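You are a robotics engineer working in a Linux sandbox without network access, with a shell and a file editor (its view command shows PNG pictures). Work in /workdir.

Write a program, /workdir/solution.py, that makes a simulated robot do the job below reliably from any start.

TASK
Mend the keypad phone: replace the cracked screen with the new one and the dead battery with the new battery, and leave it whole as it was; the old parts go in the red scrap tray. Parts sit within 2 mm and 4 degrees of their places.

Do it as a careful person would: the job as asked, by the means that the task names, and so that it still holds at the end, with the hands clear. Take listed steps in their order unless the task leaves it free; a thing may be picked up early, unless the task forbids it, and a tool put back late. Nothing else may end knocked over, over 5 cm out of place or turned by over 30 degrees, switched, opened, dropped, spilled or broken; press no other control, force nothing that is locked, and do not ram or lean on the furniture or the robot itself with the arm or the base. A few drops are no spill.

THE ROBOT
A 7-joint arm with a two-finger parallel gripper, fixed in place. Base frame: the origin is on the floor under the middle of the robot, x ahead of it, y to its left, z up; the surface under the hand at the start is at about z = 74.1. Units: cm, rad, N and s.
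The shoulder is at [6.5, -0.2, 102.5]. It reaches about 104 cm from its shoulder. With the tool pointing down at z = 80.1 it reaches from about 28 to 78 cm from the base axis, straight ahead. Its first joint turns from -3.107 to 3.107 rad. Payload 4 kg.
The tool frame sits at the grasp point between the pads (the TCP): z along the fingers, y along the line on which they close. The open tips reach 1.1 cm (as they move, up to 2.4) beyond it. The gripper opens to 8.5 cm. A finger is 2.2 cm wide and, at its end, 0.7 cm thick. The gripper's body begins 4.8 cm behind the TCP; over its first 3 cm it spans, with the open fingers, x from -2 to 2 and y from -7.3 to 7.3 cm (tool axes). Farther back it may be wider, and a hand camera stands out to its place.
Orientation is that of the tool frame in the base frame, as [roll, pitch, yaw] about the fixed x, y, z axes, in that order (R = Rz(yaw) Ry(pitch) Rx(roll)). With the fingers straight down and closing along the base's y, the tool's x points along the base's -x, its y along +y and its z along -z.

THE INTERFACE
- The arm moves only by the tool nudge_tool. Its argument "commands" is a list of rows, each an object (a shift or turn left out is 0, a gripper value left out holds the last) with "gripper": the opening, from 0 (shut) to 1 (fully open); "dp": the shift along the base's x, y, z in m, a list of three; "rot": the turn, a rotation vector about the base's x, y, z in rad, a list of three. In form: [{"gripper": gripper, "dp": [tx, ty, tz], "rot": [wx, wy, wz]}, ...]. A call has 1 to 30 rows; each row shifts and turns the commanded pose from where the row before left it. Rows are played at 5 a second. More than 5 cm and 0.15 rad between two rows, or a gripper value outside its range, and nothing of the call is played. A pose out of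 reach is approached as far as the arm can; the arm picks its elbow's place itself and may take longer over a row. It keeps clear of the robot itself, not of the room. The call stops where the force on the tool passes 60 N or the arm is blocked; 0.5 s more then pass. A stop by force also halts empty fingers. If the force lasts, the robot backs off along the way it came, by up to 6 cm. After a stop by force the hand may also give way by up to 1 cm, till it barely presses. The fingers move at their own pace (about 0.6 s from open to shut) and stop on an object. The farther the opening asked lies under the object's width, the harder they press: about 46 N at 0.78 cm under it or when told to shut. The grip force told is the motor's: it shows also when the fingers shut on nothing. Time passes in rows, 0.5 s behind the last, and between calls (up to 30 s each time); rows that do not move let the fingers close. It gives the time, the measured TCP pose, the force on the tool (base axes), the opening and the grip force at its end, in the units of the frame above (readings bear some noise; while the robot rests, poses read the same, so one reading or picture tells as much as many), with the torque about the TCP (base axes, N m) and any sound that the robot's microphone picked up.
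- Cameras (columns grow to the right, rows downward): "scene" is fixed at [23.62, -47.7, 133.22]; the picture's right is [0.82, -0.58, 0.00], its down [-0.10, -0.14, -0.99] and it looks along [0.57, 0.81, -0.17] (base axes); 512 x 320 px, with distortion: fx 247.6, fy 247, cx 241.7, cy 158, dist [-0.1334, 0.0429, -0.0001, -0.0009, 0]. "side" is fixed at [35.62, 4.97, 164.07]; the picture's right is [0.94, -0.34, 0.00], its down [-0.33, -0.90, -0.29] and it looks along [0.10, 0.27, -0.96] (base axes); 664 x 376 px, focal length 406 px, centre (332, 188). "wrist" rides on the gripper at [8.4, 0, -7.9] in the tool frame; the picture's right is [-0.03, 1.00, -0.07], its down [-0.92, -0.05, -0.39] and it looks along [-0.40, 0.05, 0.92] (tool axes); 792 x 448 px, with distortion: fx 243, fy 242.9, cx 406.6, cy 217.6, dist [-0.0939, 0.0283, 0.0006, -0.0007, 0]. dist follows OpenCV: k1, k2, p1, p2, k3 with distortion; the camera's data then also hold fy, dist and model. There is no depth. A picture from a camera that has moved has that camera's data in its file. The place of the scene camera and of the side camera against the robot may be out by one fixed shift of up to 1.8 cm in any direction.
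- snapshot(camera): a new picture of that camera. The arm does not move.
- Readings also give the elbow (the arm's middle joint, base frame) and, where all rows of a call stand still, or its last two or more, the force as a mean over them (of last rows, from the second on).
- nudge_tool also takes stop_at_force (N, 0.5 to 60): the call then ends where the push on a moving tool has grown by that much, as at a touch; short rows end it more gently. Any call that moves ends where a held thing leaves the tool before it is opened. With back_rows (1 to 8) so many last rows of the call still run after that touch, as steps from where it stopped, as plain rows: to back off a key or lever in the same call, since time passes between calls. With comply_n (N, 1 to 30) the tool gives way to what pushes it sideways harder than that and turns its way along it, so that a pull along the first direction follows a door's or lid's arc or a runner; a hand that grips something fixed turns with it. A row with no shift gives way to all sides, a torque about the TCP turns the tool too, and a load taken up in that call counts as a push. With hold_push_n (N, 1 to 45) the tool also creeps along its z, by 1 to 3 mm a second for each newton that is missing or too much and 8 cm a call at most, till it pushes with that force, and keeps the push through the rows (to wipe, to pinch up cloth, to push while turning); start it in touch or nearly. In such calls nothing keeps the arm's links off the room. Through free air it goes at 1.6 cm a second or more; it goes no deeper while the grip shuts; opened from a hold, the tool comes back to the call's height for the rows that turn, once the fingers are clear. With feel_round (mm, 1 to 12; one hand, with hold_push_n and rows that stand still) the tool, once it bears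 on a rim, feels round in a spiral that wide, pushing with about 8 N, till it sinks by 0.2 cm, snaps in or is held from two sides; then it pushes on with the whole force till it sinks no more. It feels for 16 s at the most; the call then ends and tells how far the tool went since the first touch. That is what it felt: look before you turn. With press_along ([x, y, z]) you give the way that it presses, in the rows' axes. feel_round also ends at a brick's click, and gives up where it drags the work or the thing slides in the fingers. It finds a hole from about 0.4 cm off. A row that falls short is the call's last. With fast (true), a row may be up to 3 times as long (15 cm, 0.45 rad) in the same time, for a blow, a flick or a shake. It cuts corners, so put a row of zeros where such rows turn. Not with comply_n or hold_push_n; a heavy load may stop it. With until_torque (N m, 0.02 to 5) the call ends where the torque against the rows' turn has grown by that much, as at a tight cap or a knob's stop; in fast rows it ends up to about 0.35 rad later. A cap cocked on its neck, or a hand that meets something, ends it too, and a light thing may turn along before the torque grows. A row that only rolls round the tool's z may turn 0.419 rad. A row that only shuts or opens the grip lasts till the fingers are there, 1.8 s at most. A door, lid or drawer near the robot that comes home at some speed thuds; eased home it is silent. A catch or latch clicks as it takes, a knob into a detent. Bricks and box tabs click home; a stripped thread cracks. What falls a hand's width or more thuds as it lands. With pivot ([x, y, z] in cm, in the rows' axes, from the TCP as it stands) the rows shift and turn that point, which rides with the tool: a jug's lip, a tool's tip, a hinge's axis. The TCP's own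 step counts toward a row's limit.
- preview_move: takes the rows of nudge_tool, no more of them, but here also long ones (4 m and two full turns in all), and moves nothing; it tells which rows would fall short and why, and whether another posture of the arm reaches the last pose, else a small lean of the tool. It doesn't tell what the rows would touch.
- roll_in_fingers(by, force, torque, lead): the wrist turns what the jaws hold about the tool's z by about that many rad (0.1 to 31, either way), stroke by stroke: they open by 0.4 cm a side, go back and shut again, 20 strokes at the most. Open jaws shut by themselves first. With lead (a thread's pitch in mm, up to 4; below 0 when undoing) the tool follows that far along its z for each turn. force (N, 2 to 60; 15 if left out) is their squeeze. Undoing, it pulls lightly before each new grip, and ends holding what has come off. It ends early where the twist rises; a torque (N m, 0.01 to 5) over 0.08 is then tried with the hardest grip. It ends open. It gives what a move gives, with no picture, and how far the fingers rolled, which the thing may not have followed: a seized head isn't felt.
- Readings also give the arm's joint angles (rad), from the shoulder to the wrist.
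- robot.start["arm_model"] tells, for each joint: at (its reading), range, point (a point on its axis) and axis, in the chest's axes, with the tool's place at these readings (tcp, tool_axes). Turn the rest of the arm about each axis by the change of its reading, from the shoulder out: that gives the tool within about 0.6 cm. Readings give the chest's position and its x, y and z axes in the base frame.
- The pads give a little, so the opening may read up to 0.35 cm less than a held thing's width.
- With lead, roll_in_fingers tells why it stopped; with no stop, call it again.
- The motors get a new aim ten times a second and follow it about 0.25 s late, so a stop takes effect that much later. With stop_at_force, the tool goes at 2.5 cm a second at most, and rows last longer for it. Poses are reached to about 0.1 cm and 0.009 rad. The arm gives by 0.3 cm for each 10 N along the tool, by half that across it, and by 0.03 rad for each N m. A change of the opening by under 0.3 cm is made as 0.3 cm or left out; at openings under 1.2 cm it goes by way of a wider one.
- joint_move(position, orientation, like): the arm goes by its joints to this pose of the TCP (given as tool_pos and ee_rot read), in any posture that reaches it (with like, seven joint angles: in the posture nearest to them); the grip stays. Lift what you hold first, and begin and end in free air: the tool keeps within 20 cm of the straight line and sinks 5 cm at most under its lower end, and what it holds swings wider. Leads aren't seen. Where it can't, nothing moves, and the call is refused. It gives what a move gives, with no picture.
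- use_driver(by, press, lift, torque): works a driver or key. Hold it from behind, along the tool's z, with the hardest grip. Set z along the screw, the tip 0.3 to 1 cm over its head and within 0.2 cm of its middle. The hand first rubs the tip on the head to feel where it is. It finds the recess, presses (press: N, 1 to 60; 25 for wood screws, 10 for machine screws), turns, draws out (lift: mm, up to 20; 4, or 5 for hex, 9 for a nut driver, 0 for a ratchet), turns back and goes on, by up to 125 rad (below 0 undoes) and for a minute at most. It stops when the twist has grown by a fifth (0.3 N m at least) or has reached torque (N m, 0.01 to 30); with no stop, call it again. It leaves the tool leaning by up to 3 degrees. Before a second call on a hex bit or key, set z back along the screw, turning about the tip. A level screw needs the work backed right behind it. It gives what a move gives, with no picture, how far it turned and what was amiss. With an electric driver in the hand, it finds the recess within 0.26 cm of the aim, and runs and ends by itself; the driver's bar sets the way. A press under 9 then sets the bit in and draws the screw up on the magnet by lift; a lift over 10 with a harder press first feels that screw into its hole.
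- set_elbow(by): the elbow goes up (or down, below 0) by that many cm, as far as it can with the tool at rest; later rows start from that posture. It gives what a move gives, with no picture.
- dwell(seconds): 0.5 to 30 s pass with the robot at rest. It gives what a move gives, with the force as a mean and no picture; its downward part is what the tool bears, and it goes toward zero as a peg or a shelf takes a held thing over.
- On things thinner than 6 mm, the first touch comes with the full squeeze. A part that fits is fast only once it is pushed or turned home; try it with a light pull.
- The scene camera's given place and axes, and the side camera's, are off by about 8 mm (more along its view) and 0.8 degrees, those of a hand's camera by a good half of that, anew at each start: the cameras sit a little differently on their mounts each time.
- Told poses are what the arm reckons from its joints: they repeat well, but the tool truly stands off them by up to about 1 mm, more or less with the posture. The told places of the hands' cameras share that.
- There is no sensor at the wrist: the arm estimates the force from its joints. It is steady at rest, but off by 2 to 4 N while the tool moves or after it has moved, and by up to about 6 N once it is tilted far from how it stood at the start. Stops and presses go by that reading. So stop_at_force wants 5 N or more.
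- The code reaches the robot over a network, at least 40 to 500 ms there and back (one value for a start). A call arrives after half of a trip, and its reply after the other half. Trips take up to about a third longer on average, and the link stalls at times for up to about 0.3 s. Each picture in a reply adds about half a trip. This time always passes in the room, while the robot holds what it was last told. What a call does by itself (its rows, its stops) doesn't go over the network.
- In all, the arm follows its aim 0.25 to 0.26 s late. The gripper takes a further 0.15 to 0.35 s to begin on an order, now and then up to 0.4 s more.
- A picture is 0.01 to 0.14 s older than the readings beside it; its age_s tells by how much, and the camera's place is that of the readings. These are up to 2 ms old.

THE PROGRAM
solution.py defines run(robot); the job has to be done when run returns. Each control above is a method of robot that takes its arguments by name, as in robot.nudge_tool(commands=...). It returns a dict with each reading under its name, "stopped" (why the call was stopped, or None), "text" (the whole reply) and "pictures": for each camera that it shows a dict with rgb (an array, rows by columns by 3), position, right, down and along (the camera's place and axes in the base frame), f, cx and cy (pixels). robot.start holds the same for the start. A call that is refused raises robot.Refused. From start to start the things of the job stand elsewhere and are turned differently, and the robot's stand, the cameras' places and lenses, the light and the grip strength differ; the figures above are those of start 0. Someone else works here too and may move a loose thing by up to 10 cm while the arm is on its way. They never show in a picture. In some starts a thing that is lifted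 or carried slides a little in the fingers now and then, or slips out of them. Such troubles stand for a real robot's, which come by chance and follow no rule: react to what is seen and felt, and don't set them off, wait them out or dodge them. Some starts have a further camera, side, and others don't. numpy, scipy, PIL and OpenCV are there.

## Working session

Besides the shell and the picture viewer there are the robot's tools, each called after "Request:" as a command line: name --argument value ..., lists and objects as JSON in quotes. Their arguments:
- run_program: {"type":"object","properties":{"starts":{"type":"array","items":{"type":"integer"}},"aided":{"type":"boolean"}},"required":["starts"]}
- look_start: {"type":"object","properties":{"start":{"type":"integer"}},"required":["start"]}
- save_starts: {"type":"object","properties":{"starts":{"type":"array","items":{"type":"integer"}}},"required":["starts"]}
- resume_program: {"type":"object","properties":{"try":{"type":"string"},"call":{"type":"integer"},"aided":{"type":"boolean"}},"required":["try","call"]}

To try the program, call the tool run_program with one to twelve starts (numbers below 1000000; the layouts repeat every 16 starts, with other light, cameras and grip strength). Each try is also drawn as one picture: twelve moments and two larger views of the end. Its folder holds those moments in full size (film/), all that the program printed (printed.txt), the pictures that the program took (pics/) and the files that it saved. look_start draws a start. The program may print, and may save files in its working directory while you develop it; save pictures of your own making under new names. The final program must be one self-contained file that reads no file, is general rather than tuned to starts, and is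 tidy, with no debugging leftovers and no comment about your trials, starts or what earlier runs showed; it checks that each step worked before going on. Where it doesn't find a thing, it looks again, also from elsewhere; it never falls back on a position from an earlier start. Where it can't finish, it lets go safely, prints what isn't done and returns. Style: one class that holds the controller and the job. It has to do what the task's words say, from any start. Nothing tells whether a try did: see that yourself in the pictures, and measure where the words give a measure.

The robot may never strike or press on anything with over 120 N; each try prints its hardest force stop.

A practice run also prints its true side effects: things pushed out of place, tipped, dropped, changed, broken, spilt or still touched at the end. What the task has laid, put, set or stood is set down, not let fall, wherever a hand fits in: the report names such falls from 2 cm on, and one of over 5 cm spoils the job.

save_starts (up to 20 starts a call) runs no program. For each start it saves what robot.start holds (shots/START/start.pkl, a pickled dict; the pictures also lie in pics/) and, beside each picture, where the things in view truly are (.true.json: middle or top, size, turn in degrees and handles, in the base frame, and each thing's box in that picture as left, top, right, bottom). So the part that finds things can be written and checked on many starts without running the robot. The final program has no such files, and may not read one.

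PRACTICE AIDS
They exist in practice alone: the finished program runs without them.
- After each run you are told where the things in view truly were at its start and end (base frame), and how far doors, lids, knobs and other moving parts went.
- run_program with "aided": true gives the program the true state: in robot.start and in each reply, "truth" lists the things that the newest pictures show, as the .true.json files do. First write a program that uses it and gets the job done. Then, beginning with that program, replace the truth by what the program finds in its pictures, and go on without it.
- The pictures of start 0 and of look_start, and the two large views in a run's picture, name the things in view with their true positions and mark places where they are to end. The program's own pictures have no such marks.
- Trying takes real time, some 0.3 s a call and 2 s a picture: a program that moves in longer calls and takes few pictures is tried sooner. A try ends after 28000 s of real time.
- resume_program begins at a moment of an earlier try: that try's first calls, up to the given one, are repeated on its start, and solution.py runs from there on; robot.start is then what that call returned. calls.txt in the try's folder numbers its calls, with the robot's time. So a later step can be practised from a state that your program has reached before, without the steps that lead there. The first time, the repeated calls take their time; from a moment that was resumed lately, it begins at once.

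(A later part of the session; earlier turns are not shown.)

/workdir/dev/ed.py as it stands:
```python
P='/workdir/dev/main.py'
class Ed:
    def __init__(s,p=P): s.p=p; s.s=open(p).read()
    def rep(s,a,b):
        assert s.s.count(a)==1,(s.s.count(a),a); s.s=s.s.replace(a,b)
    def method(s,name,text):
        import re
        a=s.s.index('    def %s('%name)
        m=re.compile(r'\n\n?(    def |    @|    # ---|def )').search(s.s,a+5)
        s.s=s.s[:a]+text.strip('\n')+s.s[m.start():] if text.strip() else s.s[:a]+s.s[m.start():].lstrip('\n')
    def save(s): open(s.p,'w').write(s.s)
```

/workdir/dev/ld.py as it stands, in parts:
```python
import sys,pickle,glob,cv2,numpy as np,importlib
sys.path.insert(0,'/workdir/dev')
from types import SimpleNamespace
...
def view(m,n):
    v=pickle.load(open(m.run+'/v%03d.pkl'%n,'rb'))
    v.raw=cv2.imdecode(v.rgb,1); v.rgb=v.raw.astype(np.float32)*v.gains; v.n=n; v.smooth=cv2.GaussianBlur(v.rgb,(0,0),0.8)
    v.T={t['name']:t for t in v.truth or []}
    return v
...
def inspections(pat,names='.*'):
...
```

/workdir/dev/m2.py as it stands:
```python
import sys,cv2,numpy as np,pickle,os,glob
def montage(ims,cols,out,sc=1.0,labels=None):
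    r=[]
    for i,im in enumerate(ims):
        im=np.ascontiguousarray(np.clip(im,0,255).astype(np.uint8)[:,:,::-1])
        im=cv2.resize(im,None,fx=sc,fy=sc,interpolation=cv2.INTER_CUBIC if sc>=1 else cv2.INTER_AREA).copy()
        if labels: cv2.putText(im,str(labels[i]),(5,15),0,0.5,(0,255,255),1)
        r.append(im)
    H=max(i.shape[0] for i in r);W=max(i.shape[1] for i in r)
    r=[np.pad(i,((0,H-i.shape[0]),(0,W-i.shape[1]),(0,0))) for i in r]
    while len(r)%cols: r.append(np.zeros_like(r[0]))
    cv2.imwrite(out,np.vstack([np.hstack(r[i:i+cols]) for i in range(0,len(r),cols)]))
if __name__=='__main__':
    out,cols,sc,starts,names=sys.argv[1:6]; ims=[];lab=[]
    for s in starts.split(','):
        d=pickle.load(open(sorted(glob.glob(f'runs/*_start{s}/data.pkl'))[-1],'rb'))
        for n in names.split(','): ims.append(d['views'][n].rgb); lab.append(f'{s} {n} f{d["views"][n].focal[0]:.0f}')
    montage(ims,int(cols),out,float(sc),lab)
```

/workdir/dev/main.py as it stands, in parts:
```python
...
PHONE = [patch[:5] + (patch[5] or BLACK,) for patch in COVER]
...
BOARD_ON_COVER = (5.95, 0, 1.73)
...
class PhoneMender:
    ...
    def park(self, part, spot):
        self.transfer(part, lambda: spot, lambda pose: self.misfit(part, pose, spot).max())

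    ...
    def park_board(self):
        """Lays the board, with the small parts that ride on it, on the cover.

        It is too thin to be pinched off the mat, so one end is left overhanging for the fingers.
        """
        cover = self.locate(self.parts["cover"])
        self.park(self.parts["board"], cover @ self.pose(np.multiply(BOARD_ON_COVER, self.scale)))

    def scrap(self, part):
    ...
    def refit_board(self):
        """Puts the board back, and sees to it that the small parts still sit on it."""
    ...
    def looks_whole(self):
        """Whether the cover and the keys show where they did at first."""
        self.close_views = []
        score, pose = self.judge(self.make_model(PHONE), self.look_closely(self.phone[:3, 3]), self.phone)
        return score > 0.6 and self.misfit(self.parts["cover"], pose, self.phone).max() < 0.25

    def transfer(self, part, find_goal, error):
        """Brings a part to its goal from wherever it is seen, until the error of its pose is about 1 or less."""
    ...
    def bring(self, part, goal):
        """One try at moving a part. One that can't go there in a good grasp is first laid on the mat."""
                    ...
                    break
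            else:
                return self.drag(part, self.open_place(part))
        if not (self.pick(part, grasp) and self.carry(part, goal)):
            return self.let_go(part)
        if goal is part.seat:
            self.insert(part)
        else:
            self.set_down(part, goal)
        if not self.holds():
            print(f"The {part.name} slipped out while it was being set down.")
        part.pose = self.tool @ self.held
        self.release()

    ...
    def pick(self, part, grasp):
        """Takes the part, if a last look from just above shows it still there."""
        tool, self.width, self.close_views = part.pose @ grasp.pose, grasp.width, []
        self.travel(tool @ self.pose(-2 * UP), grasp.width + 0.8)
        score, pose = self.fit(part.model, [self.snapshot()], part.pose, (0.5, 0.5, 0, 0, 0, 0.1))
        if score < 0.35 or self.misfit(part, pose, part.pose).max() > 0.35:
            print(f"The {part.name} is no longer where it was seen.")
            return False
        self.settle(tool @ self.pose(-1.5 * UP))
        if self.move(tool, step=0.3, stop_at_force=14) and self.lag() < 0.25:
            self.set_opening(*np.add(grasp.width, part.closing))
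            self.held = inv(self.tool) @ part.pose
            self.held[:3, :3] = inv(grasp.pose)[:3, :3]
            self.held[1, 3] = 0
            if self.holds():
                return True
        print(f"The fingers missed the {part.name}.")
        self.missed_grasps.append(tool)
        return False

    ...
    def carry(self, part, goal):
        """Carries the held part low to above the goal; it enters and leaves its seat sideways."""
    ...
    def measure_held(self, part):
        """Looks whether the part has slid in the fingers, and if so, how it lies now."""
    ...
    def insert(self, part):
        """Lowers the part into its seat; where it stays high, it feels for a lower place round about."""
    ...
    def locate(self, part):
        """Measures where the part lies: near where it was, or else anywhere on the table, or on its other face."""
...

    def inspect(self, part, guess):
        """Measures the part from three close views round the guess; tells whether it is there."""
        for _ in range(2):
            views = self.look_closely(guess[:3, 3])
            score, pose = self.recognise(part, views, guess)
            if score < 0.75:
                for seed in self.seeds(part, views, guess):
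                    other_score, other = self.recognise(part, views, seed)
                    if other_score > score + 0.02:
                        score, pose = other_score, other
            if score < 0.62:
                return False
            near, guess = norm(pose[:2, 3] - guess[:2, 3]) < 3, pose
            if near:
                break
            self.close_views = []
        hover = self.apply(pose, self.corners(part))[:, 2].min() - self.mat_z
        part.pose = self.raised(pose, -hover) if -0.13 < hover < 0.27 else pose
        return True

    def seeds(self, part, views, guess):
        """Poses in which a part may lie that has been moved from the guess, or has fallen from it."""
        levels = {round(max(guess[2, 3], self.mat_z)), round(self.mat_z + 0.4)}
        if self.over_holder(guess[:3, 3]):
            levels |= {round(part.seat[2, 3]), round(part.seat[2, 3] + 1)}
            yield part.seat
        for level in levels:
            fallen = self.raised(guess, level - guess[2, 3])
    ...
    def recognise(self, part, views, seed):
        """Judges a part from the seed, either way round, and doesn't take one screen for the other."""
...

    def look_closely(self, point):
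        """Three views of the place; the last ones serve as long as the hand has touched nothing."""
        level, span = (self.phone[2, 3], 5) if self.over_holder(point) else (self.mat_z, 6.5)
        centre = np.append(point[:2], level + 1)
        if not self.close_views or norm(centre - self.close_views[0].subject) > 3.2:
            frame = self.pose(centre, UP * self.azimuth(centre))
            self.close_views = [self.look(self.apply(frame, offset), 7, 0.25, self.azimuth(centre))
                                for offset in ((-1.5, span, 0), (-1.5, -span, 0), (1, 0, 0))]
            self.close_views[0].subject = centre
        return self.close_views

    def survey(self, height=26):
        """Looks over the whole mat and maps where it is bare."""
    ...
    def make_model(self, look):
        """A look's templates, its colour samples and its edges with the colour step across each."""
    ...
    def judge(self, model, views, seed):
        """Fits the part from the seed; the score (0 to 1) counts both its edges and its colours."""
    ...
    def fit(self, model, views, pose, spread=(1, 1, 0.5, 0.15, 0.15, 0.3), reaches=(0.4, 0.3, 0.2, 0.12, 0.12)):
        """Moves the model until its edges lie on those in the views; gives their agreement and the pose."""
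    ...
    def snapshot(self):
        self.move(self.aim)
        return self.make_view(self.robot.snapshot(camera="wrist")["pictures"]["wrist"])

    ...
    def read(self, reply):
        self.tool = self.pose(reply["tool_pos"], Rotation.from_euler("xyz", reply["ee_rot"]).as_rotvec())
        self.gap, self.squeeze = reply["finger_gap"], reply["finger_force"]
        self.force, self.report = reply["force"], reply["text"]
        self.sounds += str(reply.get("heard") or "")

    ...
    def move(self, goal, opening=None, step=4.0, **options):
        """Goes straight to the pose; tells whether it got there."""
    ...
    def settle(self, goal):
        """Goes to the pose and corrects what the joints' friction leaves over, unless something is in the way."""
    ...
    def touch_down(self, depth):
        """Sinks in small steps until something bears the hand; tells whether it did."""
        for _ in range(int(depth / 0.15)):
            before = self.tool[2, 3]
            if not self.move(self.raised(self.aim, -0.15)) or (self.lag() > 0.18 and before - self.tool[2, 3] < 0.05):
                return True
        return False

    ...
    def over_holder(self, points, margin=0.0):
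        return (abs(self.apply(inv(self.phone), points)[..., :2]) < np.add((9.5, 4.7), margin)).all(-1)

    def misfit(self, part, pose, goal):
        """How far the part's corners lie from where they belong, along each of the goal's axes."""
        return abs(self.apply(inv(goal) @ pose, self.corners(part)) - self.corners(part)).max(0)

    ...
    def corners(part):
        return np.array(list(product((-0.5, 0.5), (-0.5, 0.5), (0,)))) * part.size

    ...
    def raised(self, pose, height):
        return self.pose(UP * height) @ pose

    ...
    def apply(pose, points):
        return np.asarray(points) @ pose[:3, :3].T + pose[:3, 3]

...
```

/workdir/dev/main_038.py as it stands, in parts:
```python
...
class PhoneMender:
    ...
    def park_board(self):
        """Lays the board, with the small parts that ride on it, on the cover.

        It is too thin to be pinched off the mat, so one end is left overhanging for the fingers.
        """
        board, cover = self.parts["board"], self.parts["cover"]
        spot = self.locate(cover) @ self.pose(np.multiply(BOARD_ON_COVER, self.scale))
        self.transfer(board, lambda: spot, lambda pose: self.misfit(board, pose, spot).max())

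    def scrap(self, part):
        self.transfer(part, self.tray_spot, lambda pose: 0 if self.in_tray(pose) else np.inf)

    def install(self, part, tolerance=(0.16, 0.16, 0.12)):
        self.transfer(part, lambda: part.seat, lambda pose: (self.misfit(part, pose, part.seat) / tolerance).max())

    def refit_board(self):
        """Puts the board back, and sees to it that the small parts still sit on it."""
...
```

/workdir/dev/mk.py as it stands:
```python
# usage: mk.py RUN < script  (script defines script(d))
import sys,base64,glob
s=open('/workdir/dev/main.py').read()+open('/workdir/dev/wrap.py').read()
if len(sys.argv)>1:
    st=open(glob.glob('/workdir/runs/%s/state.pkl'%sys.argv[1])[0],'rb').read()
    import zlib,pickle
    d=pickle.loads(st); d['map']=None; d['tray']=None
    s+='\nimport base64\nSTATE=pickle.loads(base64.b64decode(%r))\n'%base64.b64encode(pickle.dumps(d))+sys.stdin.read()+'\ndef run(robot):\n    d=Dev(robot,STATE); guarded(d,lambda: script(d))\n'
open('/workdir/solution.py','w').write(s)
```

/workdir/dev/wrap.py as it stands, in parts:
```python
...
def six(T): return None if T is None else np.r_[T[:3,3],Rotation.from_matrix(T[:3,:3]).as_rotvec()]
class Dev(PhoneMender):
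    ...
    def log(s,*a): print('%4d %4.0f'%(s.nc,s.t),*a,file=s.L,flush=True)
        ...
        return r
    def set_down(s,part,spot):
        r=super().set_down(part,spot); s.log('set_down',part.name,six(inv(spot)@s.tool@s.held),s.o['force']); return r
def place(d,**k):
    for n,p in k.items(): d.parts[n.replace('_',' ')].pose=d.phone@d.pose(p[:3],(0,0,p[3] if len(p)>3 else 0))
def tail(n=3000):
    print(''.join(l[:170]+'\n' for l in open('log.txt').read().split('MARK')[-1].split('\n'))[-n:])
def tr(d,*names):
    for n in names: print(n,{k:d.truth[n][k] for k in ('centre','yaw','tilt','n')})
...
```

```bash
cd /workdir/dev; cp main.py main_057.py; cat > /tmp/e.py <<'E'
import sys; sys.path.insert(0,'/workdir/dev')
from ed import Ed
e=Ed()
e.rep('''        score, pose = self.fit(part.model, [self.snapshot()], part.pose, (0.5, 0.5, 0, 0, 0, 0.1))
        if score < 0.35 or self.misfit(part, pose, part.pose).max() > 0.35:
''','''        if not self.shows(self.snapshot(), part, part.pose):
''')
e.method('inspect','''
    def inspect(self, part, guess):
        """Measures the part from three close views round the guess; tells whether it is there."""
        for again in (False, True, True):
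            views = self.look_closely(guess[:3, 3], again)
            score, pose = self.recognise(part, views, guess)
            if score < 0.75:
                for seed in self.seeds(part, views, guess):
                    other_score, other = self.recognise(part, views, seed)
                    if other_score > score + 0.02:
                        score, pose = other_score, other
            if score < 0.62:
                self.close_views = []
                return False
            near, guess = norm(pose[:2, 3] - guess[:2, 3]) < 3, pose
            # The part may have been moved between the views, so the newest has to agree.
            if near and self.shows(views[-1], part, pose):
                break
        hover = self.apply(pose, self.corners(part))[:, 2].min() - self.mat_z
        part.pose = self.raised(pose, -hover) if -0.13 < hover < 0.27 else pose
        return True

    def shows(self, view, part, pose):
        """Whether this one view shows the part in that pose."""
        score, seen = self.fit(part.model, [view], pose, (0.5, 0.5, 0, 0, 0, 0.1))
        return score > 0.35 and self.misfit(part, seen, pose).max() < 0.35
''')
e.rep('''    def look_closely(self, point):
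        """Three views of the place; the last ones serve as long as the hand has touched nothing."""''',
'''    def look_closely(self, point, anew):
        """Three views of the place; unless they are wanted anew, the last serve while the hand has touched nothing."""''')
e.rep('''        if not self.close_views or norm(centre''','''        if anew or not self.close_views or norm(centre''')
e.rep('''        self.close_views = []
        score, pose = self.judge(self.make_model(PHONE), self.look_closely(self.phone[:3, 3]), self.phone)''',
'''        score, pose = self.judge(self.make_model(PHONE), self.look_closely(self.phone[:3, 3], True), self.phone)''')
e.save()
E
python /tmp/e.py; cat > /tmp/t.py <<'E'
import sys; sys.path.insert(0,'/workdir/dev')
from ld import *
from collections import defaultdict
from multiprocessing import Pool
def job(pat):
    out=[]
    for r,m,part,ns,pose,where in inspections(pat):
        v=view(m,ns[-1])
        sc,seen=m.fit(part.model,[v],pose,(0.5,0.5,0,0,0,0.1))
        out.append((part.name,where,r,ns[-1],sc,m.misfit(part,seen,pose).max()))
    return out
pats=[p.split('/')[-2] for p in sorted(glob.glob('/workdir/runs/04[89]*/v000.pkl')+glob.glob('/workdir/runs/05[016]*/v000.pkl'))]
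cv2.setNumThreads(1)
R=sum(Pool(6).map(job,pats),[])
D=defaultdict(list)
for x in R: D[x[:2]].append(x)
for k,L in sorted(D.items()):
    s=np.array([x[4] for x in L]); f=np.array([x[5] for x in L])
    print(k,len(L),'score',np.percentile(s,[0,2,10,50]),'misfit',np.percentile(f,[50,98,100]),[(x[2],x[3]) for x in L if x[4]<.35 or x[5]>.35][:6])
E
nproc; OMP_NUM_THREADS=1 python /tmp/t.py
```

```text
2
('board', 'out') 103 score [0.724 0.762 0.785 0.813] misfit [0.013 0.026 0.027] []
('board', 'seat') 108 score [0.726 0.745 0.776 0.808] misfit [0.014 0.036 0.04 ] []
('cover', 'out') 143 score [0.62  0.645 0.711 0.795] misfit [0.016 0.038 0.062] []
('cover', 'seat') 90 score [0.591 0.722 0.802 0.864] misfit [0.015 0.046 0.372] [('048_start154', 12)]
('cracked screen', 'out') 92 score [0.793 0.826 0.879 0.949] misfit [0.015 0.049 0.1  ] []
('cracked screen', 'seat') 51 score [0.8   0.873 0.895 0.947] misfit [0.013 0.035 0.035] []
('dead battery', 'out') 90 score [0.828 0.839 0.879 0.935] misfit [0.014 0.035 0.08 ] []
('dead battery', 'seat') 51 score [0.85  0.878 0.915 0.944] misfit [0.014 0.024 0.037] []
('earpiece', 'seat') 79 score [0.752 0.805 0.856 0.893] misfit [0.021 0.062 0.065] []
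('keypad', 'seat') 78 score [0.891 0.905 0.924 0.951] misfit [0.013 0.027 0.032] []
('microphone', 'seat') 79 score [0.766 0.821 0.838 0.954] misfit [0.028 0.097 0.122] []
('new battery', 'out') 56 score [0.762 0.83  0.915 0.948] misfit [0.015 0.036 0.049] []
('new battery', 'seat') 51 score [0.889 0.894 0.925 0.948] misfit [0.011 0.024 0.034] []
('new screen', 'out') 52 score [0.883 0.903 0.924 0.97 ] misfit [0.019 0.039 0.041] []
('new screen', 'seat') 79 score [0.812 0.825 0.888 0.962] misfit [0.016 0.031 0.037] []
```

```bash
cd /workdir/dev; cat > /tmp/e.py <<'E'
import sys; sys.path.insert(0,'/workdir/dev')
from ed import Ed
e=Ed()
e.rep('''        cover = self.locate(self.parts["cover"])
        self.park(self.parts["board"], cover @ self.pose(np.multiply(BOARD_ON_COVER, self.scale)))
''','''        board, cover = self.parts["board"], self.parts["cover"]
        on_cover = self.pose(np.multiply(BOARD_ON_COVER, self.scale))

        def find_spot():
            if self.over_holder(board.pose[:3, 3]):
                # A cover that has been moved goes back to where there is room for the board.
                self.park(cover, cover.pose)
            return cover.pose @ on_cover

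        self.transfer(board, find_spot, lambda pose: self.misfit(board, pose, cover.pose @ on_cover).max())
''')
e.method('set_down','''
    def set_down(self, spot):
        self.move(self.raised(spot @ inv(self.held), 0.7), step=1.0, stop_at_force=14)
        self.touch_down(2)

    def lay_board(self, board, spot):
        """The board hides the cover under it; if it finds nothing there to bear it, it goes back into the phone."""
        self.measure_held(board)
        self.settle(self.raised(spot @ inv(self.held), 0.3))
        if not self.touch_down(1):
            print("The cover is no longer where it was seen.")
            board.pose = self.tool @ self.held
            if self.carry(board, board.seat):
                self.insert(board)
''')
e.rep('''        else:
            self.set_down(part, goal)
''','''        elif part.name == "board":
            self.lay_board(part, goal)
        else:
            self.set_down(goal)
''')
e.save()
w=Ed('/workdir/dev/wrap.py')
w.rep('''    def set_down(s,part,spot):
        r=super().set_down(part,spot); s.log('set_down',part.name,six(inv(spot)@s.tool@s.held),s.o['force']); return r
''','''    def set_down(s,spot):
        r=super().set_down(spot); s.log('set_down',six(inv(spot)@s.tool@s.held),s.o['force']); return r
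    def lay_board(s,part,spot):
        r=super().lay_board(part,spot); s.log('lay_board',six(inv(spot)@s.tool@s.held),s.o['force'],s.o['wrist_torque']); return r
''')
w.save()
E
python /tmp/e.py; awk 'length>120' main.py; python mk.py; cat >> ../solution.py <<'E'
E
cp -r ../runs/057_start4022/pics /workdir/tmp/p4022; rm -rf ../runs/*/pics; python -c "import ast;ast.parse(open('/workdir/solution.py').read())"
```

```text
(no output)
```

Request:
run_program --starts '[4016,3007,4022,4017]' --aided true

```text
start 4016: the program ran to its end; ended at 576 s after 571 calls; force stops 0; side effects: none; picture: runs/058_start4016/film.png
truly, at the start (base frame, cm): new battery middle [53.8, 16.5, 75.3], turned -67.0 degrees; new screen middle [50.8, 23.7, 75.0], turned -68.0 degrees; keypad middle [41.6, 35.1, 78.9], turned -44.0 degrees; front cover middle [43.4, 37.0, 78.4], turned -44.0 degrees; cracked screen middle [44.9, 38.6, 78.7], turned -44.0 degrees; scrap tray top [26.5, 48.9, 74.5], turned 3.0 degrees; red scrap tray middle [26.5, 48.9, 75.3], turned 3.0 degrees; parts rest middle [36.6, 59.0, 74.6], turned -40.0 degrees; spares rest middle [54.9, 21.1, 74.6], turned -69.0 degrees
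truly, at the end (base frame, cm): new battery middle [42.9, 36.5, 77.9], turned -44.0 degrees; new screen middle [44.9, 38.6, 78.7], turned -44.0 degrees; keypad middle [41.5, 35.2, 78.9], turned -44.0 degrees; front cover middle [43.4, 37.0, 78.4], turned -44.0 degrees; cracked screen middle [23.7, 48.9, 74.7], turned 3.0 degrees; dead battery middle [29.3, 49.1, 74.9], turned 3.0 degrees; scrap tray top [26.5, 48.9, 74.5], turned 3.0 degrees; red scrap tray middle [26.5, 48.9, 75.3], turned 3.0 degrees; parts rest middle [36.6, 59.0, 74.6], turned -40.0 degrees; spares rest middle [54.9, 21.1, 74.6], turned -69.0 degrees
The phone is mended and the old parts are in the scrap tray.
cpu 49 picks 8 unsettled@191 [0.03 0.16 0.26] 10

start 3007: the program ran to its end; ended at 675 s after 574 calls; force stops 0; side effects: none; picture: runs/058_start3007/film.png
truly, at the start (base frame, cm): new battery middle [78.0, 15.3, 74.1], turned -25.0 degrees; new screen middle [71.5, 18.5, 73.3], turned -26.0 degrees; keypad middle [50.0, 29.3, 77.9], turned -53.0 degrees; front cover middle [52.2, 31.0, 77.3], turned -53.0 degrees; cracked screen middle [54.0, 32.3, 77.7], turned -53.0 degrees; scrap tray top [38.7, 40.4, 73.4], turned -1.0 degrees
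truly, at the end (base frame, cm): 
The phone is mended and the old parts are in the scrap tray.
cpu 45 picks 8

start 4022: the program ran to its end; ended at 696 s after 570 calls; force stops 0; side effects: none; picture: runs/058_start4022/film.png
truly, at the start (base frame, cm): new battery middle [57.6, 13.3, 75.3], turned -86.0 degrees; new screen middle [56.9, 21.3, 76.1], turned -86.0 degrees; keypad middle [45.9, 41.3, 79.7], turned -48.0 degrees; front cover middle [47.8, 43.1, 79.2], turned -48.0 degrees; cracked screen middle [49.5, 44.6, 79.5], turned -48.0 degrees; scrap tray top [32.5, 51.7, 75.3], turned -25.0 degrees; red scrap tray middle [32.5, 51.7, 76.2], turned -25.0 degrees; parts rest middle [42.5, 63.9, 75.4], turned -48.0 degrees
truly, at the end (base frame, cm): new battery middle [47.3, 42.6, 78.7], turned -48.0 degrees; new screen middle [49.4, 44.5, 79.5], turned -48.0 degrees; keypad middle [45.9, 41.3, 79.7], turned -48.0 degrees; front cover middle [47.8, 43.1, 79.2], turned -48.0 degrees; cracked screen middle [29.8, 52.9, 75.5], turned -25.0 degrees; dead battery middle [35.0, 50.5, 75.7], turned -25.0 degrees; scrap tray top [32.4, 51.7, 75.3], turned -25.0 degrees; red scrap tray middle [32.4, 51.7, 76.2], turned -25.0 degrees; parts rest middle [42.5, 63.9, 75.4], turned -48.0 degrees; spares rest middle [59.2, 19.0, 75.4], turned -34.0 degrees
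The phone is mended and the old parts are in the scrap tray.
cpu 49 picks 8

start 4017: the program ran to its end; ended at 714 s after 635 calls; force stops 0; side effects: none; picture: runs/058_start4017/film.png
truly, at the start (base frame, cm): new battery middle [61.7, 34.1, 75.1], turned -26.0 degrees; new screen middle [55.0, 37.4, 75.0], turned -25.0 degrees; keypad middle [51.6, 47.4, 79.0], turned -49.0 degrees; front cover middle [53.7, 49.1, 78.4], turned -49.0 degrees; cracked screen middle [55.3, 50.6, 78.8], turned -49.0 degrees; scrap tray top [38.8, 58.0, 74.5], turned -78.0 degrees; red scrap tray middle [38.8, 58.0, 75.4], turned -78.0 degrees
truly, at the end (base frame, cm): new battery middle [53.1, 48.6, 77.9], turned -48.0 degrees; new screen middle [55.3, 50.6, 78.8], turned -49.0 degrees; keypad middle [51.6, 47.3, 79.0], turned -49.0 degrees; front cover middle [53.7, 49.1, 78.4], turned -49.0 degrees; cracked screen middle [38.3, 60.8, 74.8], turned 12.0 degrees; dead battery middle [39.4, 55.3, 74.9], turned 12.0 degrees; scrap tray top [38.7, 58.0, 74.5], turned -79.0 degrees; red scrap tray middle [38.7, 58.0, 75.4], turned -79.0 degrees; parts rest middle [51.8, 71.2, 74.6], turned -24.0 degrees; spares rest middle [59.2, 30.4, 74.7], turned -53.0 degrees; leaflet middle [76.1, 70.5, 86.7], turned -55.0 degrees
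The cover slipped out on the way.
The phone is mended and the old parts are in the scrap tray.
cpu 57 picks 9 unsettled@124 [ 0.04 -0.12 -0.07] 0|DROP@489|carry failed cover|unsettled@572 [-0.07  0.05  0.1 ] 1
```

```bash
cd /workdir/runs; for s in 4016 3007 4022 4017; do echo == $s; grep -B7 -A2 "lay_board" 058_start$s/log.txt | cut -c1-220; done; echo; grep -B8 -A25 "DROP" 058_start4017/log.txt | cut -c1-220; grep -B3 -A3 "unsettled@124" 058_start4017/log.txt | cut -c1-220
```

```text
== 4016
 163  169 inspect board True views [30, 31, 32] first 0.79 best 0.79 seat [ 0.006  0.005 -0.072  0.     0.     0.   ] h 4.17 moved [ 0.01  0.   -0.07] true [-0.09  0.11 -0.21] 0
 172  176 inspect cover True views [33, 34, 35] first 0.86 best 0.86 out [  6.989 -14.102  -3.534  -0.     -0.     -1.6  ] h 0.00 moved [ 0.   -0.02  0.  ] true [-0.09  0.14 -0.1 ] 0
 172  176 grasp board [0 0 0] cost 6.8 [ 1.87 -0.    1.49  0.    0.    0.  ]
 183  188 pick board True view 36 gap-w -0.01 ff 70.7 lag -0.01 [-0.6, -0.9, 1.1]
 183  188 carry board to [  6.82 -19.94  -1.72  -0.    -0.    -1.6 ]
 188  195 held board view 37 first 0.55 [-0.01 -0.05 -0.    0.   -0.03  0.  ] best 0.55 [-0.01 -0.05 -0.    0.   -0.03  0.  ]
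 191  199 EVENT unsettled@191 [0.03 0.16 0.26] 10
 195  202 lay_board [-0.08  0.14  0.07  0.01  0.   -0.  ] [0.0, 1.2, 12.5] [0.4, 0.55, 0.16]
 209  215 inspect board True views [38, 39, 40] first 0.82 best 0.82 out [  6.906 -19.948  -2.551  -0.     -0.     -1.609] h 1.69 moved [ 0.08 -0.05 -0.08] true [-0.04  0.12 -0.19] 0
 218  222 inspect dead battery True views [41, 42, 43] first 0.95 best 0.95 seat [ 0.029 -0.002 -0.065  0.     0.     0.001] h 3.35 moved [ 0.03 -0.   -0.07] true [-0.12  0.05 -0.11] 0
== 3007
 153  186 inspect cracked screen True views [26, 27, 28] first 0.96 best 0.96 out [-5.184 13.926 -4.056  0.     0.     0.904] h 0.39 moved [-0.1   0.1  -0.08]
 165  199 inspect board True views [30, 31, 32] first 0.81 best 0.81 seat [-0.026  0.035 -0.025  0.     0.     0.005] h 4.25 moved [-0.03  0.03 -0.02]
 174  207 inspect cover True views [33, 34, 35] first 0.85 best 0.85 out [ -2.995 -13.006  -3.546   0.      0.      0.001] h 0.00 moved [-0.01 -0.    0.  ] true [-0.05 -0.07 -0.1 ] 0
 174  207 grasp board [0 0 0] cost 7.0 [ 1.93 -0.    1.44  0.    0.   -0.  ]
 187  223 pick board True view 36 gap-w -0.03 ff 24.2 lag 0.00 [-0.5, -1.5, -0.1]
 187  223 carry board to [  3.06 -13.    -1.66   0.     0.     0.  ]
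 192  228 held board view 37 first 0.74 [-0.04  0.01  0.    0.    0.02 -0.  ] best 0.74 [-0.04  0.01  0.    0.    0.02 -0.  ]
 202  239 lay_board [ 0.03  0.04 -0.01  0.   -0.   -0.  ] [-2.0, -3.8, 3.5] [0.36, 0.21, 0.22]
 216  253 inspect board True views [38, 39, 40] first 0.83 best 0.83 out [  3.137 -12.926  -2.533   0.      0.     -0.007] h 1.75 moved [ 0.05  0.04 -0.01]
 225  261 inspect dead battery True views [41, 42, 43] first 0.93 best 0.93 seat [-0.013  0.019 -0.047  0.     0.     0.002] h 3.38 moved [-0.01  0.02 -0.05]
== 4022
 152  192 inspect cracked screen True views [26, 27, 28] first 0.92 best 0.92 out [-9.043 19.313 -3.977  0.     0.     0.394] h 0.43 moved [-0.13  0.02 -0.05] true [-0.   -0.08 -0.05] 0
 164  204 inspect board True views [30, 31, 32] first 0.77 best 0.77 seat [-0.017 -0.006 -0.02   0.     0.    -0.   ] h 4.23 moved [-0.02 -0.01 -0.02] true [-0.   -0.04 -0.19] 0
 173  212 inspect cover True views [33, 34, 35] first 0.87 best 0.87 out [ -3.968 -12.005  -3.536   0.      0.     -0.198] h 0.00 moved [0.01 0.   0.  ] true [ 0.02 -0.09 -0.14] 0
 173  212 grasp board [0 0 0] cost 6.9 [ 1.88  0.    1.48  0.    0.   -0.  ]
 186  228 pick board True view 36 gap-w -0.04 ff 57.0 lag 0.05 [0.4, -0.9, -0.3]
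 186  228 carry board to [  1.79 -13.16  -1.71   0.     0.    -0.2 ]
 191  234 held board view 37 first 0.73 [-0.16  0.    0.   -0.    0.02  0.  ] best 0.73 [-0.16  0.    0.   -0.    0.02  0.  ]
 200  244 lay_board [-0.03 -0.03  0.01 -0.01  0.   -0.  ] [0.0, -0.6, 0.4] [0.14, 0.03, 0.04]
 214  260 inspect board True views [38, 39, 40] first 0.80 best 0.80 out [  1.72  -13.16   -2.476   0.      0.     -0.203] h 1.77 moved [-0.04  0.02  0.05] true [-0.09 -0.03 -0.15] 0
 223  269 inspect dead battery True views [41, 42, 43] first 0.94 best 0.94 seat [-0.005 -0.013 -0.045  0.     0.    -0.001] h 3.37 moved [-0.01 -0.01 -0.04] true [-0.08 -0.08 -0.13] 0
== 4017
 150  177 inspect cracked screen True views [26, 27, 28] first 0.97 best 0.97 out [-6.047 18.885 -3.969  0.     0.     1.051] h 0.45 moved [-0.02 -0.02 -0.02] true [ 0.08 -0.   -0.08] 0
 162  188 inspect board True views [30, 31, 32] first 0.81 best 0.81 seat [-0.021 -0.043 -0.012  0.     0.    -0.   ] h 4.25 moved [-0.02 -0.04 -0.01] true [ 0.01 -0.02 -0.23] 0
 171  196 inspect cover True views [33, 34, 35] first 0.85 best 0.85 out [  2.924 -24.929  -3.54    0.      0.      0.   ] h 0.00 moved [0.01 0.   0.  ] true [ 0.06 -0.06 -0.09] 0
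 171  196 grasp board [0.  0.4 0. ] cost 9.3 [ 1.46  0.    1.72 -0.   -0.4   0.  ]
 184  211 pick board True view 36 gap-w -0.01 ff 91.3 lag -0.04 [0.9, -0.6, 0.2]
 184  211 carry board to [  8.87 -24.93  -1.69   0.     0.     0.  ]
 189  218 held board view 37 first 0.84 [ 0.02 -0.03  0.    0.    0.   -0.  ] best 0.84 [ 0.02 -0.03  0.    0.    0.   -0.  ]
 195  224 lay_board [-0.01  0.01  0.04 -0.    0.   -0.  ] [1.6, -0.2, 1.5] [0.14, 0.4, 0.13]
 209  239 inspect board True views [38, 39, 40] first 0.85 best 0.85 out [  8.931 -24.9    -2.539   0.      0.     -0.   ] h 1.72 moved [ 0.07  0.02 -0.05] true [ 0.05 -0.07 -0.16] 0
 218  247 inspect dead battery True views [41, 42, 43] first 0.94 best 0.94 seat [-0.002 -0.012 -0.055  0.     0.     0.001] h 3.37 moved [-0.   -0.01 -0.05] true [-0.   -0.02 -0.09] 0

 447  522 inspect new screen True views [88, 89, 90] first 0.94 best 0.94 seat [-0.031 -0.025  0.03   0.     0.    -0.   ] h 4.45 moved [-0.  0. -0.] true [ 0.09 -0.02 -0.08] 0
 456  530 inspect keypad True views [91, 92, 93] first 0.88 best 0.88 seat [-0.029 -0.04   0.004  0.     0.    -0.008] h 4.42 moved [-0.   -0.07  0.01] true [ 0.08 -0.01 -0.31] 0
 456  530 inspect microphone True views [91, 92, 93] first 0.92 best 0.92 seat [-0.065 -0.005 -0.032  0.     0.    -0.005] h 4.39 moved [-0.01 -0.06  0.03] true [ 0.01 -0.07 -0.13] 0
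 465  537 inspect earpiece True views [94, 95, 96] first 0.89 best 0.89 seat [-0.075 -0.094 -0.002  0.     0.     0.023] h 4.42 moved [-0.03 -0.11 -0.01] true [ 0.   -0.08 -0.14] 0
 474  545 inspect cover True views [97, 98, 99] first 0.85 best 0.85 out [  2.927 -24.925  -3.54    0.      0.     -0.   ] h 0.00 moved [0. 0. 0.] true [ 0.06 -0.06 -0.09] 0
 474  545 grasp cover [0.  0.1 0. ] cost 8.7 [-0.    0.    2.36 -0.   -0.1   0.  ]
 487  560 pick cover True view 100 gap-w 0.00 ff 90.6 lag 0.03 [0.5, 0.1, 1.8]
 487  560 carry cover to [-0.   -0.    0.12  0.    0.   -0.  ]
 489  565 EVENT DROP@489
 489  565 stopped in row 9: the held thing left the tool; the commanded pose is now the measured one [1.5, -0.2, 0.4] [ 0.31 -9.36  5.75] [0.798, 1.031, 0.368, 0.899, -0.349, 1.157, 0.227] 4.67
 489  565 EVENT carry failed cover
 512  593 inspect cover True views [104, 105, 106] first 0.33 best 0.87 out [  0.686 -12.819  -3.54    0.      0.      0.019] h 0.00 moved [ 0.3 -3.4 -6.8] true [-0.02 -0.05 -0.09] 0
 521  602 inspect new screen True views [107, 108, 109] first 0.95 best 0.95 seat [-0.035 -0.023  0.021  0.     0.     0.   ] h 4.44 moved [-0.    0.   -0.01] true [ 0.08 -0.03 -0.09] 0
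 530  610 inspect keypad True views [110, 111, 112] first 0.89 best 0.89 seat [-0.03  -0.032 -0.023  0.     0.    -0.007] h 4.40 moved [-0.    0.01 -0.03] true [ 0.07 -0.   -0.34] 0
 530  610 inspect microphone True views [110, 111, 112] first 0.92 best 0.92 seat [-0.085  0.005 -0.07   0.     0.    -0.035] h 4.35 moved [-0.02  0.01 -0.04] true [-0.01 -0.08 -0.17] 0
 539  617 inspect earpiece True views [113, 114, 115] first 0.89 best 0.89 seat [-0.074 -0.081  0.023  0.     0.     0.017] h 4.44 moved [0.   0.01 0.02] true [-0.   -0.07 -0.11] 0
 548  625 inspect cover True views [116, 117, 118] first 0.86 best 0.86 out [  0.686 -12.821  -3.54    0.      0.      0.018] h 0.00 moved [ 0. -0.  0.] true [-0.02 -0.05 -0.09] 0
 548  625 grasp cover [0 0 0] cost 7.8 [ 0.   -0.    2.26  0.    0.    0.  ]
 561  640 pick cover True view 119 gap-w 0.00 ff 90.8 lag 0.08 [0.0, -0.3, 0.4]
 561  640 carry cover to [-0.   -0.    0.12  0.    0.   -0.  ]
 566  646 held cover view 120 first 0.87 [-0.07 -0.03  0.   -0.    0.01 -0.  ] best 0.87 [-0.07 -0.03  0.   -0.    0.01 -0.  ]
 572  653 EVENT unsettled@572 [-0.07  0.05  0.1 ] 1
 573  655   peck [ 0.05  0.02 -0.03  0.   -0.    0.  ] [0.7, -0.3, 3.2]
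 573  655 insert cover
 587  668 inspect cover True views [121, 122, 123] first 0.91 best 0.91 seat [ 0.042  0.005 -0.023  0.     0.    -0.006] h 3.52 moved [-0.   -0.02  0.01] true [ 0.03 -0.05 -0.08] 0
 596  677 touch_cover dz 0.113 [-0.7, -0.3, 5.0]
 598  679 heard snap [-2.2, -1.8, 8.4]
 619  698 inspect cracked screen True views [127, 128, 129] first 0.97 best 0.97 out [-6.08  18.905 -4.034  0.     0.     1.048] h 0.39 moved [ 0.    0.04 -0.07] true [ 0.04 -0.01 -0.15] 0
 631  710 inspect dead battery True views [131, 132, 133] first 0.93 best 0.93 out [-5.895 13.992 -3.055  0.     0.     1.051] h 0.37 moved [-0.   -0.   -0.01] true [ 0.02 -0.1  -0.09] 0
  90  109 inspect cover True views [14, 15, 16] first 0.86 best 0.86 out [  2.919 -24.932  -3.54    0.      0.      0.   ] h 0.00 moved [-0.13 -0.   -0.46] true [ 0.06 -0.07 -0.09] 0
  99  120 inspect cracked screen True views [17, 18, 19] first 0.93 best 0.93 seat [-0.018 -0.013  0.008  0.     0.     0.   ] h 4.43 moved [-0.02 -0.01  0.01] true [ 0.09 -0.01 -0.1 ] 0
 114  136 grasp cracked screen [0 0 0] cost 3.5 [ 0.   -0.    2.35  0.   -0.   -0.  ]
 124  146 EVENT unsettled@124 [ 0.04 -0.12 -0.07] 0
 126  150 pick cracked screen True view 25 gap-w -0.01 ff 27.9 lag 0.05 [-0.2, -0.2, 1.6]
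 126  150 carry cracked screen to [-3.81 18.98 -3.02  0.    0.    1.05]
 136  162 set_down [-0.06 -0.05  0.07 -0.   -0.    0.  ] [0.5, 0.1, 3.4]
```

```bash
cd /workdir/dev; python mk.py 058_start4016 <<'E'
def script(d):
    r=d.robot
    for c in ('scene','side','wrist'):
        o=r.snapshot(camera=c); cv2.imwrite('x_%s.png'%c,o['pictures'][c]['rgb'][...,::-1])
    o=r.dwell(seconds=1); print(o['force'],o['wrist_torque'],o['tool_pos'],o['ee_rot'],o['elbow'])
    for k in range(4):
        d.move(d.raised(d.aim,0.3)); print(d.o['force'],d.o['wrist_torque'],d.o['tool_pos'])
E
```

```text
(no output)
```

Request:
resume_program --try "058_start4016" --call 191 --aided true

```text
start 4016: the program ran to its end; ended at 204 s after 9 calls; force stops 0; side effects: mend board is still touched; picture: runs/059_start4016/film.png
truly, at the start (base frame, cm): new battery middle [53.8, 16.5, 75.3], turned -67.0 degrees; new screen middle [50.8, 23.7, 75.0], turned -68.0 degrees; keypad middle [41.6, 35.1, 78.9], turned -44.0 degrees; front cover middle [43.4, 37.0, 78.4], turned -44.0 degrees; cracked screen middle [44.9, 38.6, 78.7], turned -44.0 degrees; scrap tray top [26.5, 48.9, 74.5], turned 3.0 degrees; red scrap tray middle [26.5, 48.9, 75.3], turned 3.0 degrees; parts rest middle [36.6, 59.0, 74.6], turned -40.0 degrees; spares rest middle [54.9, 21.1, 74.6], turned -69.0 degrees
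truly, at the end (base frame, cm): new battery middle [53.8, 16.5, 75.3], turned -67.0 degrees; new screen middle [50.8, 23.7, 75.0], turned -68.0 degrees; main board middle [62.4, 27.9, 76.7], turned -136.0 degrees; keypad middle [60.6, 29.8, 76.9], turned -136.0 degrees; earpiece middle [66.0, 24.1, 77.3], turned -136.0 degrees; microphone middle [58.6, 31.8, 76.5], turned -136.0 degrees; front cover middle [58.3, 31.9, 75.0], turned -136.0 degrees; cracked screen middle [23.7, 48.9, 74.7], turned 3.0 degrees; dead battery middle [42.9, 36.5, 77.9], turned -44.0 degrees; scrap tray top [26.5, 48.9, 74.5], turned 3.0 degrees; spares rest middle [54.9, 21.1, 74.6], turned -69.0 degrees; leaflet middle [66.0, 50.9, 87.7], turned -49.0 degrees; parts rest middle [36.6, 59.0, 74.6], turned -40.0 degrees; red scrap tray middle [26.5, 48.9, 75.3], turned 3.0 degrees
[1.0, 0.9, 10.0] [0.5, 0.55, 0.15] [63.74, 26.94, 77.75] [-3.133, 0.009, -0.801] [36.39, 20.6, 123.0]
[1.1, 1.6, 7.9] [0.39, 0.45, 0.07] [63.72, 26.93, 77.78]
[0.1, 0.2, 4.1] [0.14, 0.13, 0.07] [63.68, 26.73, 77.87]
[-0.3, -0.3, 0.8] [-0.04, 0.01, 0.11] [63.66, 26.68, 77.92]
[-0.1, 0.9, -0.6] [-0.27, -0.07, 0.05] [63.63, 26.69, 78.25]
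cpu 0 picks 0
```

```bash
cd /workdir/runs/059_start4016; python - <<'E'
import cv2,numpy as np
a=cv2.imread('x_scene.png'); b=cv2.imread('x_side.png'); c=cv2.imread('x_wrist.png')
print(a.shape,b.shape,c.shape)
a=cv2.resize(a[60:260,180:420],None,fx=4,fy=4,interpolation=cv2.INTER_CUBIC)
b=cv2.resize(b,None,fx=1.4,fy=1.4,interpolation=cv2.INTER_CUBIC)
out=np.zeros((1000,1900,3),np.uint8); out[:a.shape[0],:a.shape[1]]=a; out[:b.shape[0],965:965+b.shape[1]]=b; out[540:540+c.shape[0],965:965+c.shape[1]]=c
cv2.imwrite('/workdir/tmp/a.png',out)
E
```

```text
(320, 512, 3) (376, 664, 3) (448, 792, 3)
```

View /workdir/tmp/a.png

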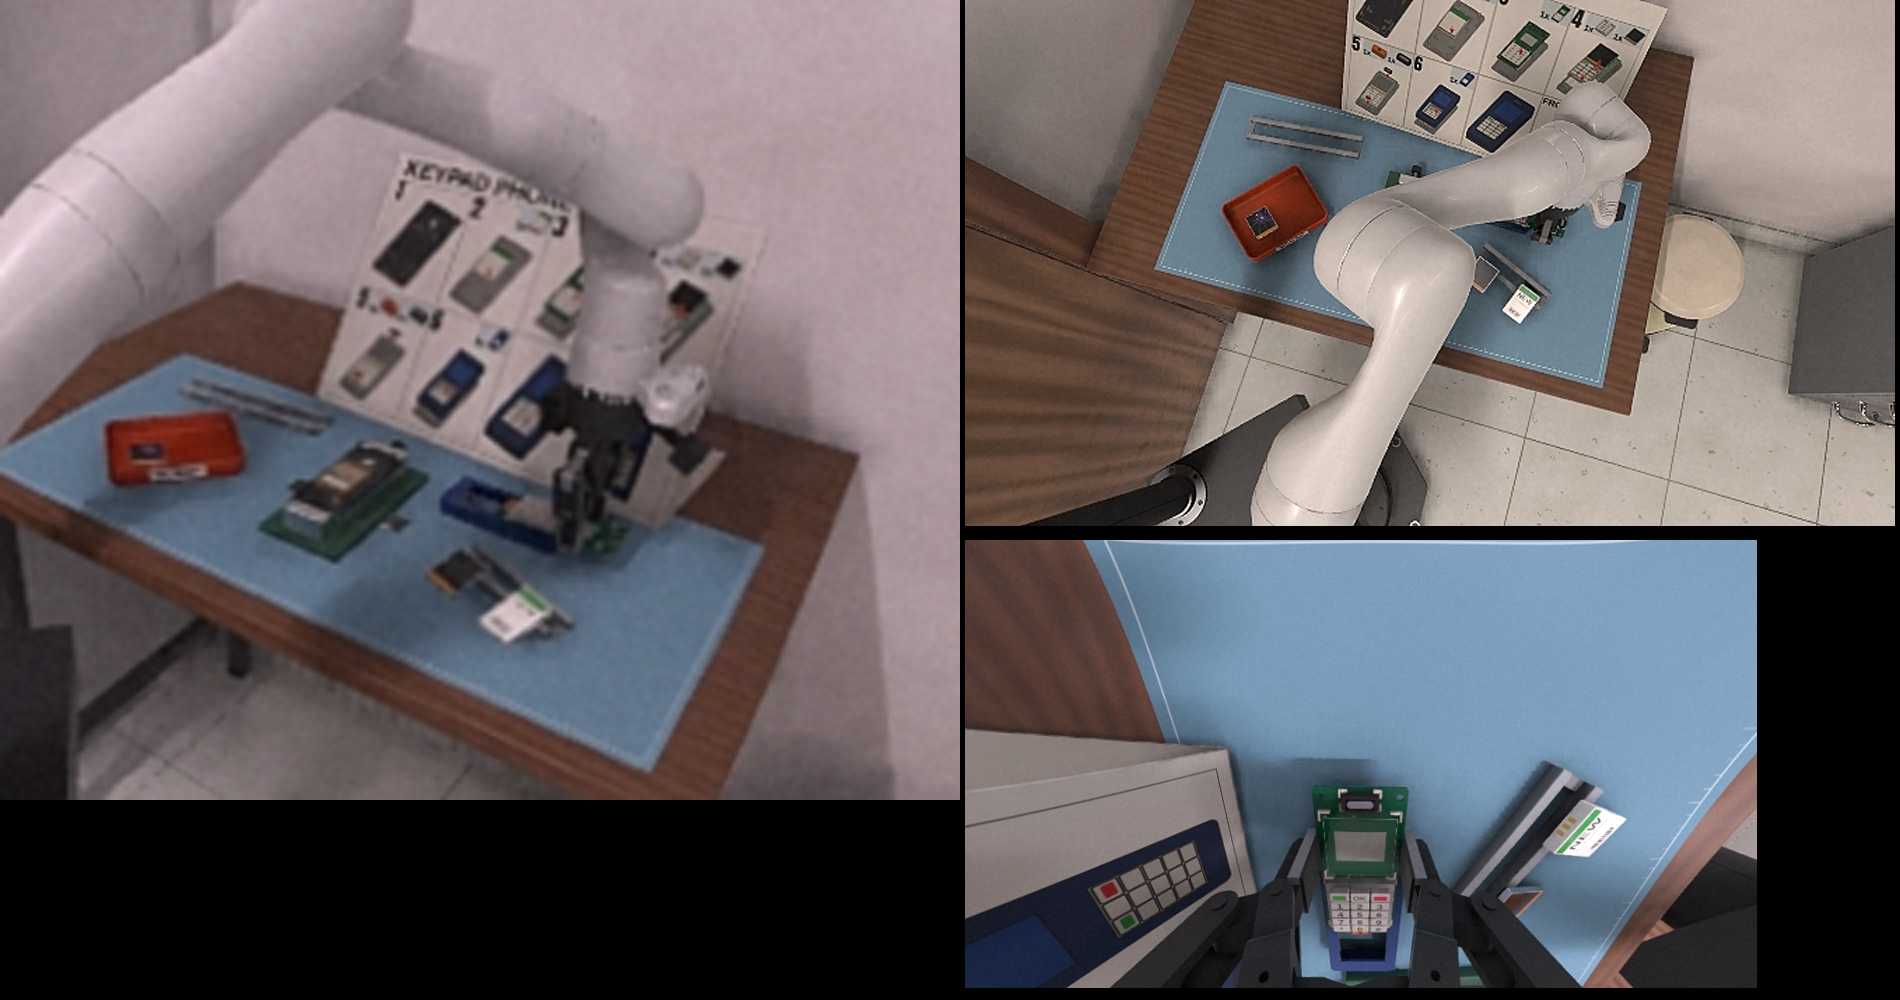

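```bash
cd /workdir/dev; python mk.py 058_start4022 <<'E'
def script(d):
    place(d,cover=(-3.968,-12.005,-3.416,-0.198))
    d.survey()
    board,cover=d.parts['board'],d.parts['cover']
    d.log('MARK')
    d.locate(board)
    # the cover is believed 8 cm from where it lies
    true=cover.pose
    cover.pose=true@d.pose((1,-8,0))
    d.bring(board,cover.pose@d.pose(np.multiply(BOARD_ON_COVER,d.scale)))
    d.park_board()
    d.refit_board()
    tr(d,'main board','keypad','microphone','earpiece')
    tail(3500)
E
```

```text
(no output)
```

Request:
resume_program --try "058_start4022" --call 164 --aided true

```text
start 4022: the program ran to its end; ended at 711 s after 367 calls; force stops 0; side effects: none; picture: runs/060_start4022/film.png
truly, at the start (base frame, cm): new battery middle [57.6, 13.3, 75.3], turned -86.0 degrees; new screen middle [56.9, 21.3, 76.1], turned -86.0 degrees; keypad middle [45.9, 41.3, 79.7], turned -48.0 degrees; front cover middle [47.8, 43.1, 79.2], turned -48.0 degrees; cracked screen middle [49.5, 44.6, 79.5], turned -48.0 degrees; scrap tray top [32.5, 51.7, 75.3], turned -25.0 degrees; red scrap tray middle [32.5, 51.7, 76.2], turned -25.0 degrees; parts rest middle [42.5, 63.9, 75.4], turned -48.0 degrees
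truly, at the end (base frame, cm): new battery middle [57.6, 13.3, 75.3], turned -86.0 degrees; new screen middle [57.3, 21.5, 76.3], turned -86.0 degrees; main board middle [65.1, 28.3, 76.4], turned -65.0 degrees; keypad middle [62.8, 27.2, 77.3], turned -65.0 degrees; earpiece middle [69.8, 30.5, 75.4], turned -65.0 degrees; microphone middle [60.3, 26.1, 77.8], turned -65.0 degrees; front cover middle [57.8, 24.9, 77.0], turned -65.0 degrees; cracked screen middle [29.8, 52.9, 75.5], turned -25.0 degrees; dead battery middle [47.3, 42.6, 78.7], turned -48.0 degrees; scrap tray top [32.5, 51.7, 75.3], turned -25.0 degrees; red scrap tray middle [32.5, 51.7, 76.2], turned -25.0 degrees; parts rest middle [42.5, 63.9, 75.4], turned -48.0 degrees; leaflet middle [71.8, 57.6, 88.0], turned -35.0 degrees; spares rest middle [59.3, 18.9, 75.4], turned -34.0 degrees
The cover is no longer where it was seen.
^^
  File "solution.py", line 564, in locate
    raise RuntimeError(f"the {part.name} is not to be found")
RuntimeError: the board is not to be found

cpu 83 picks 7 miss board|miss board|miss board
```

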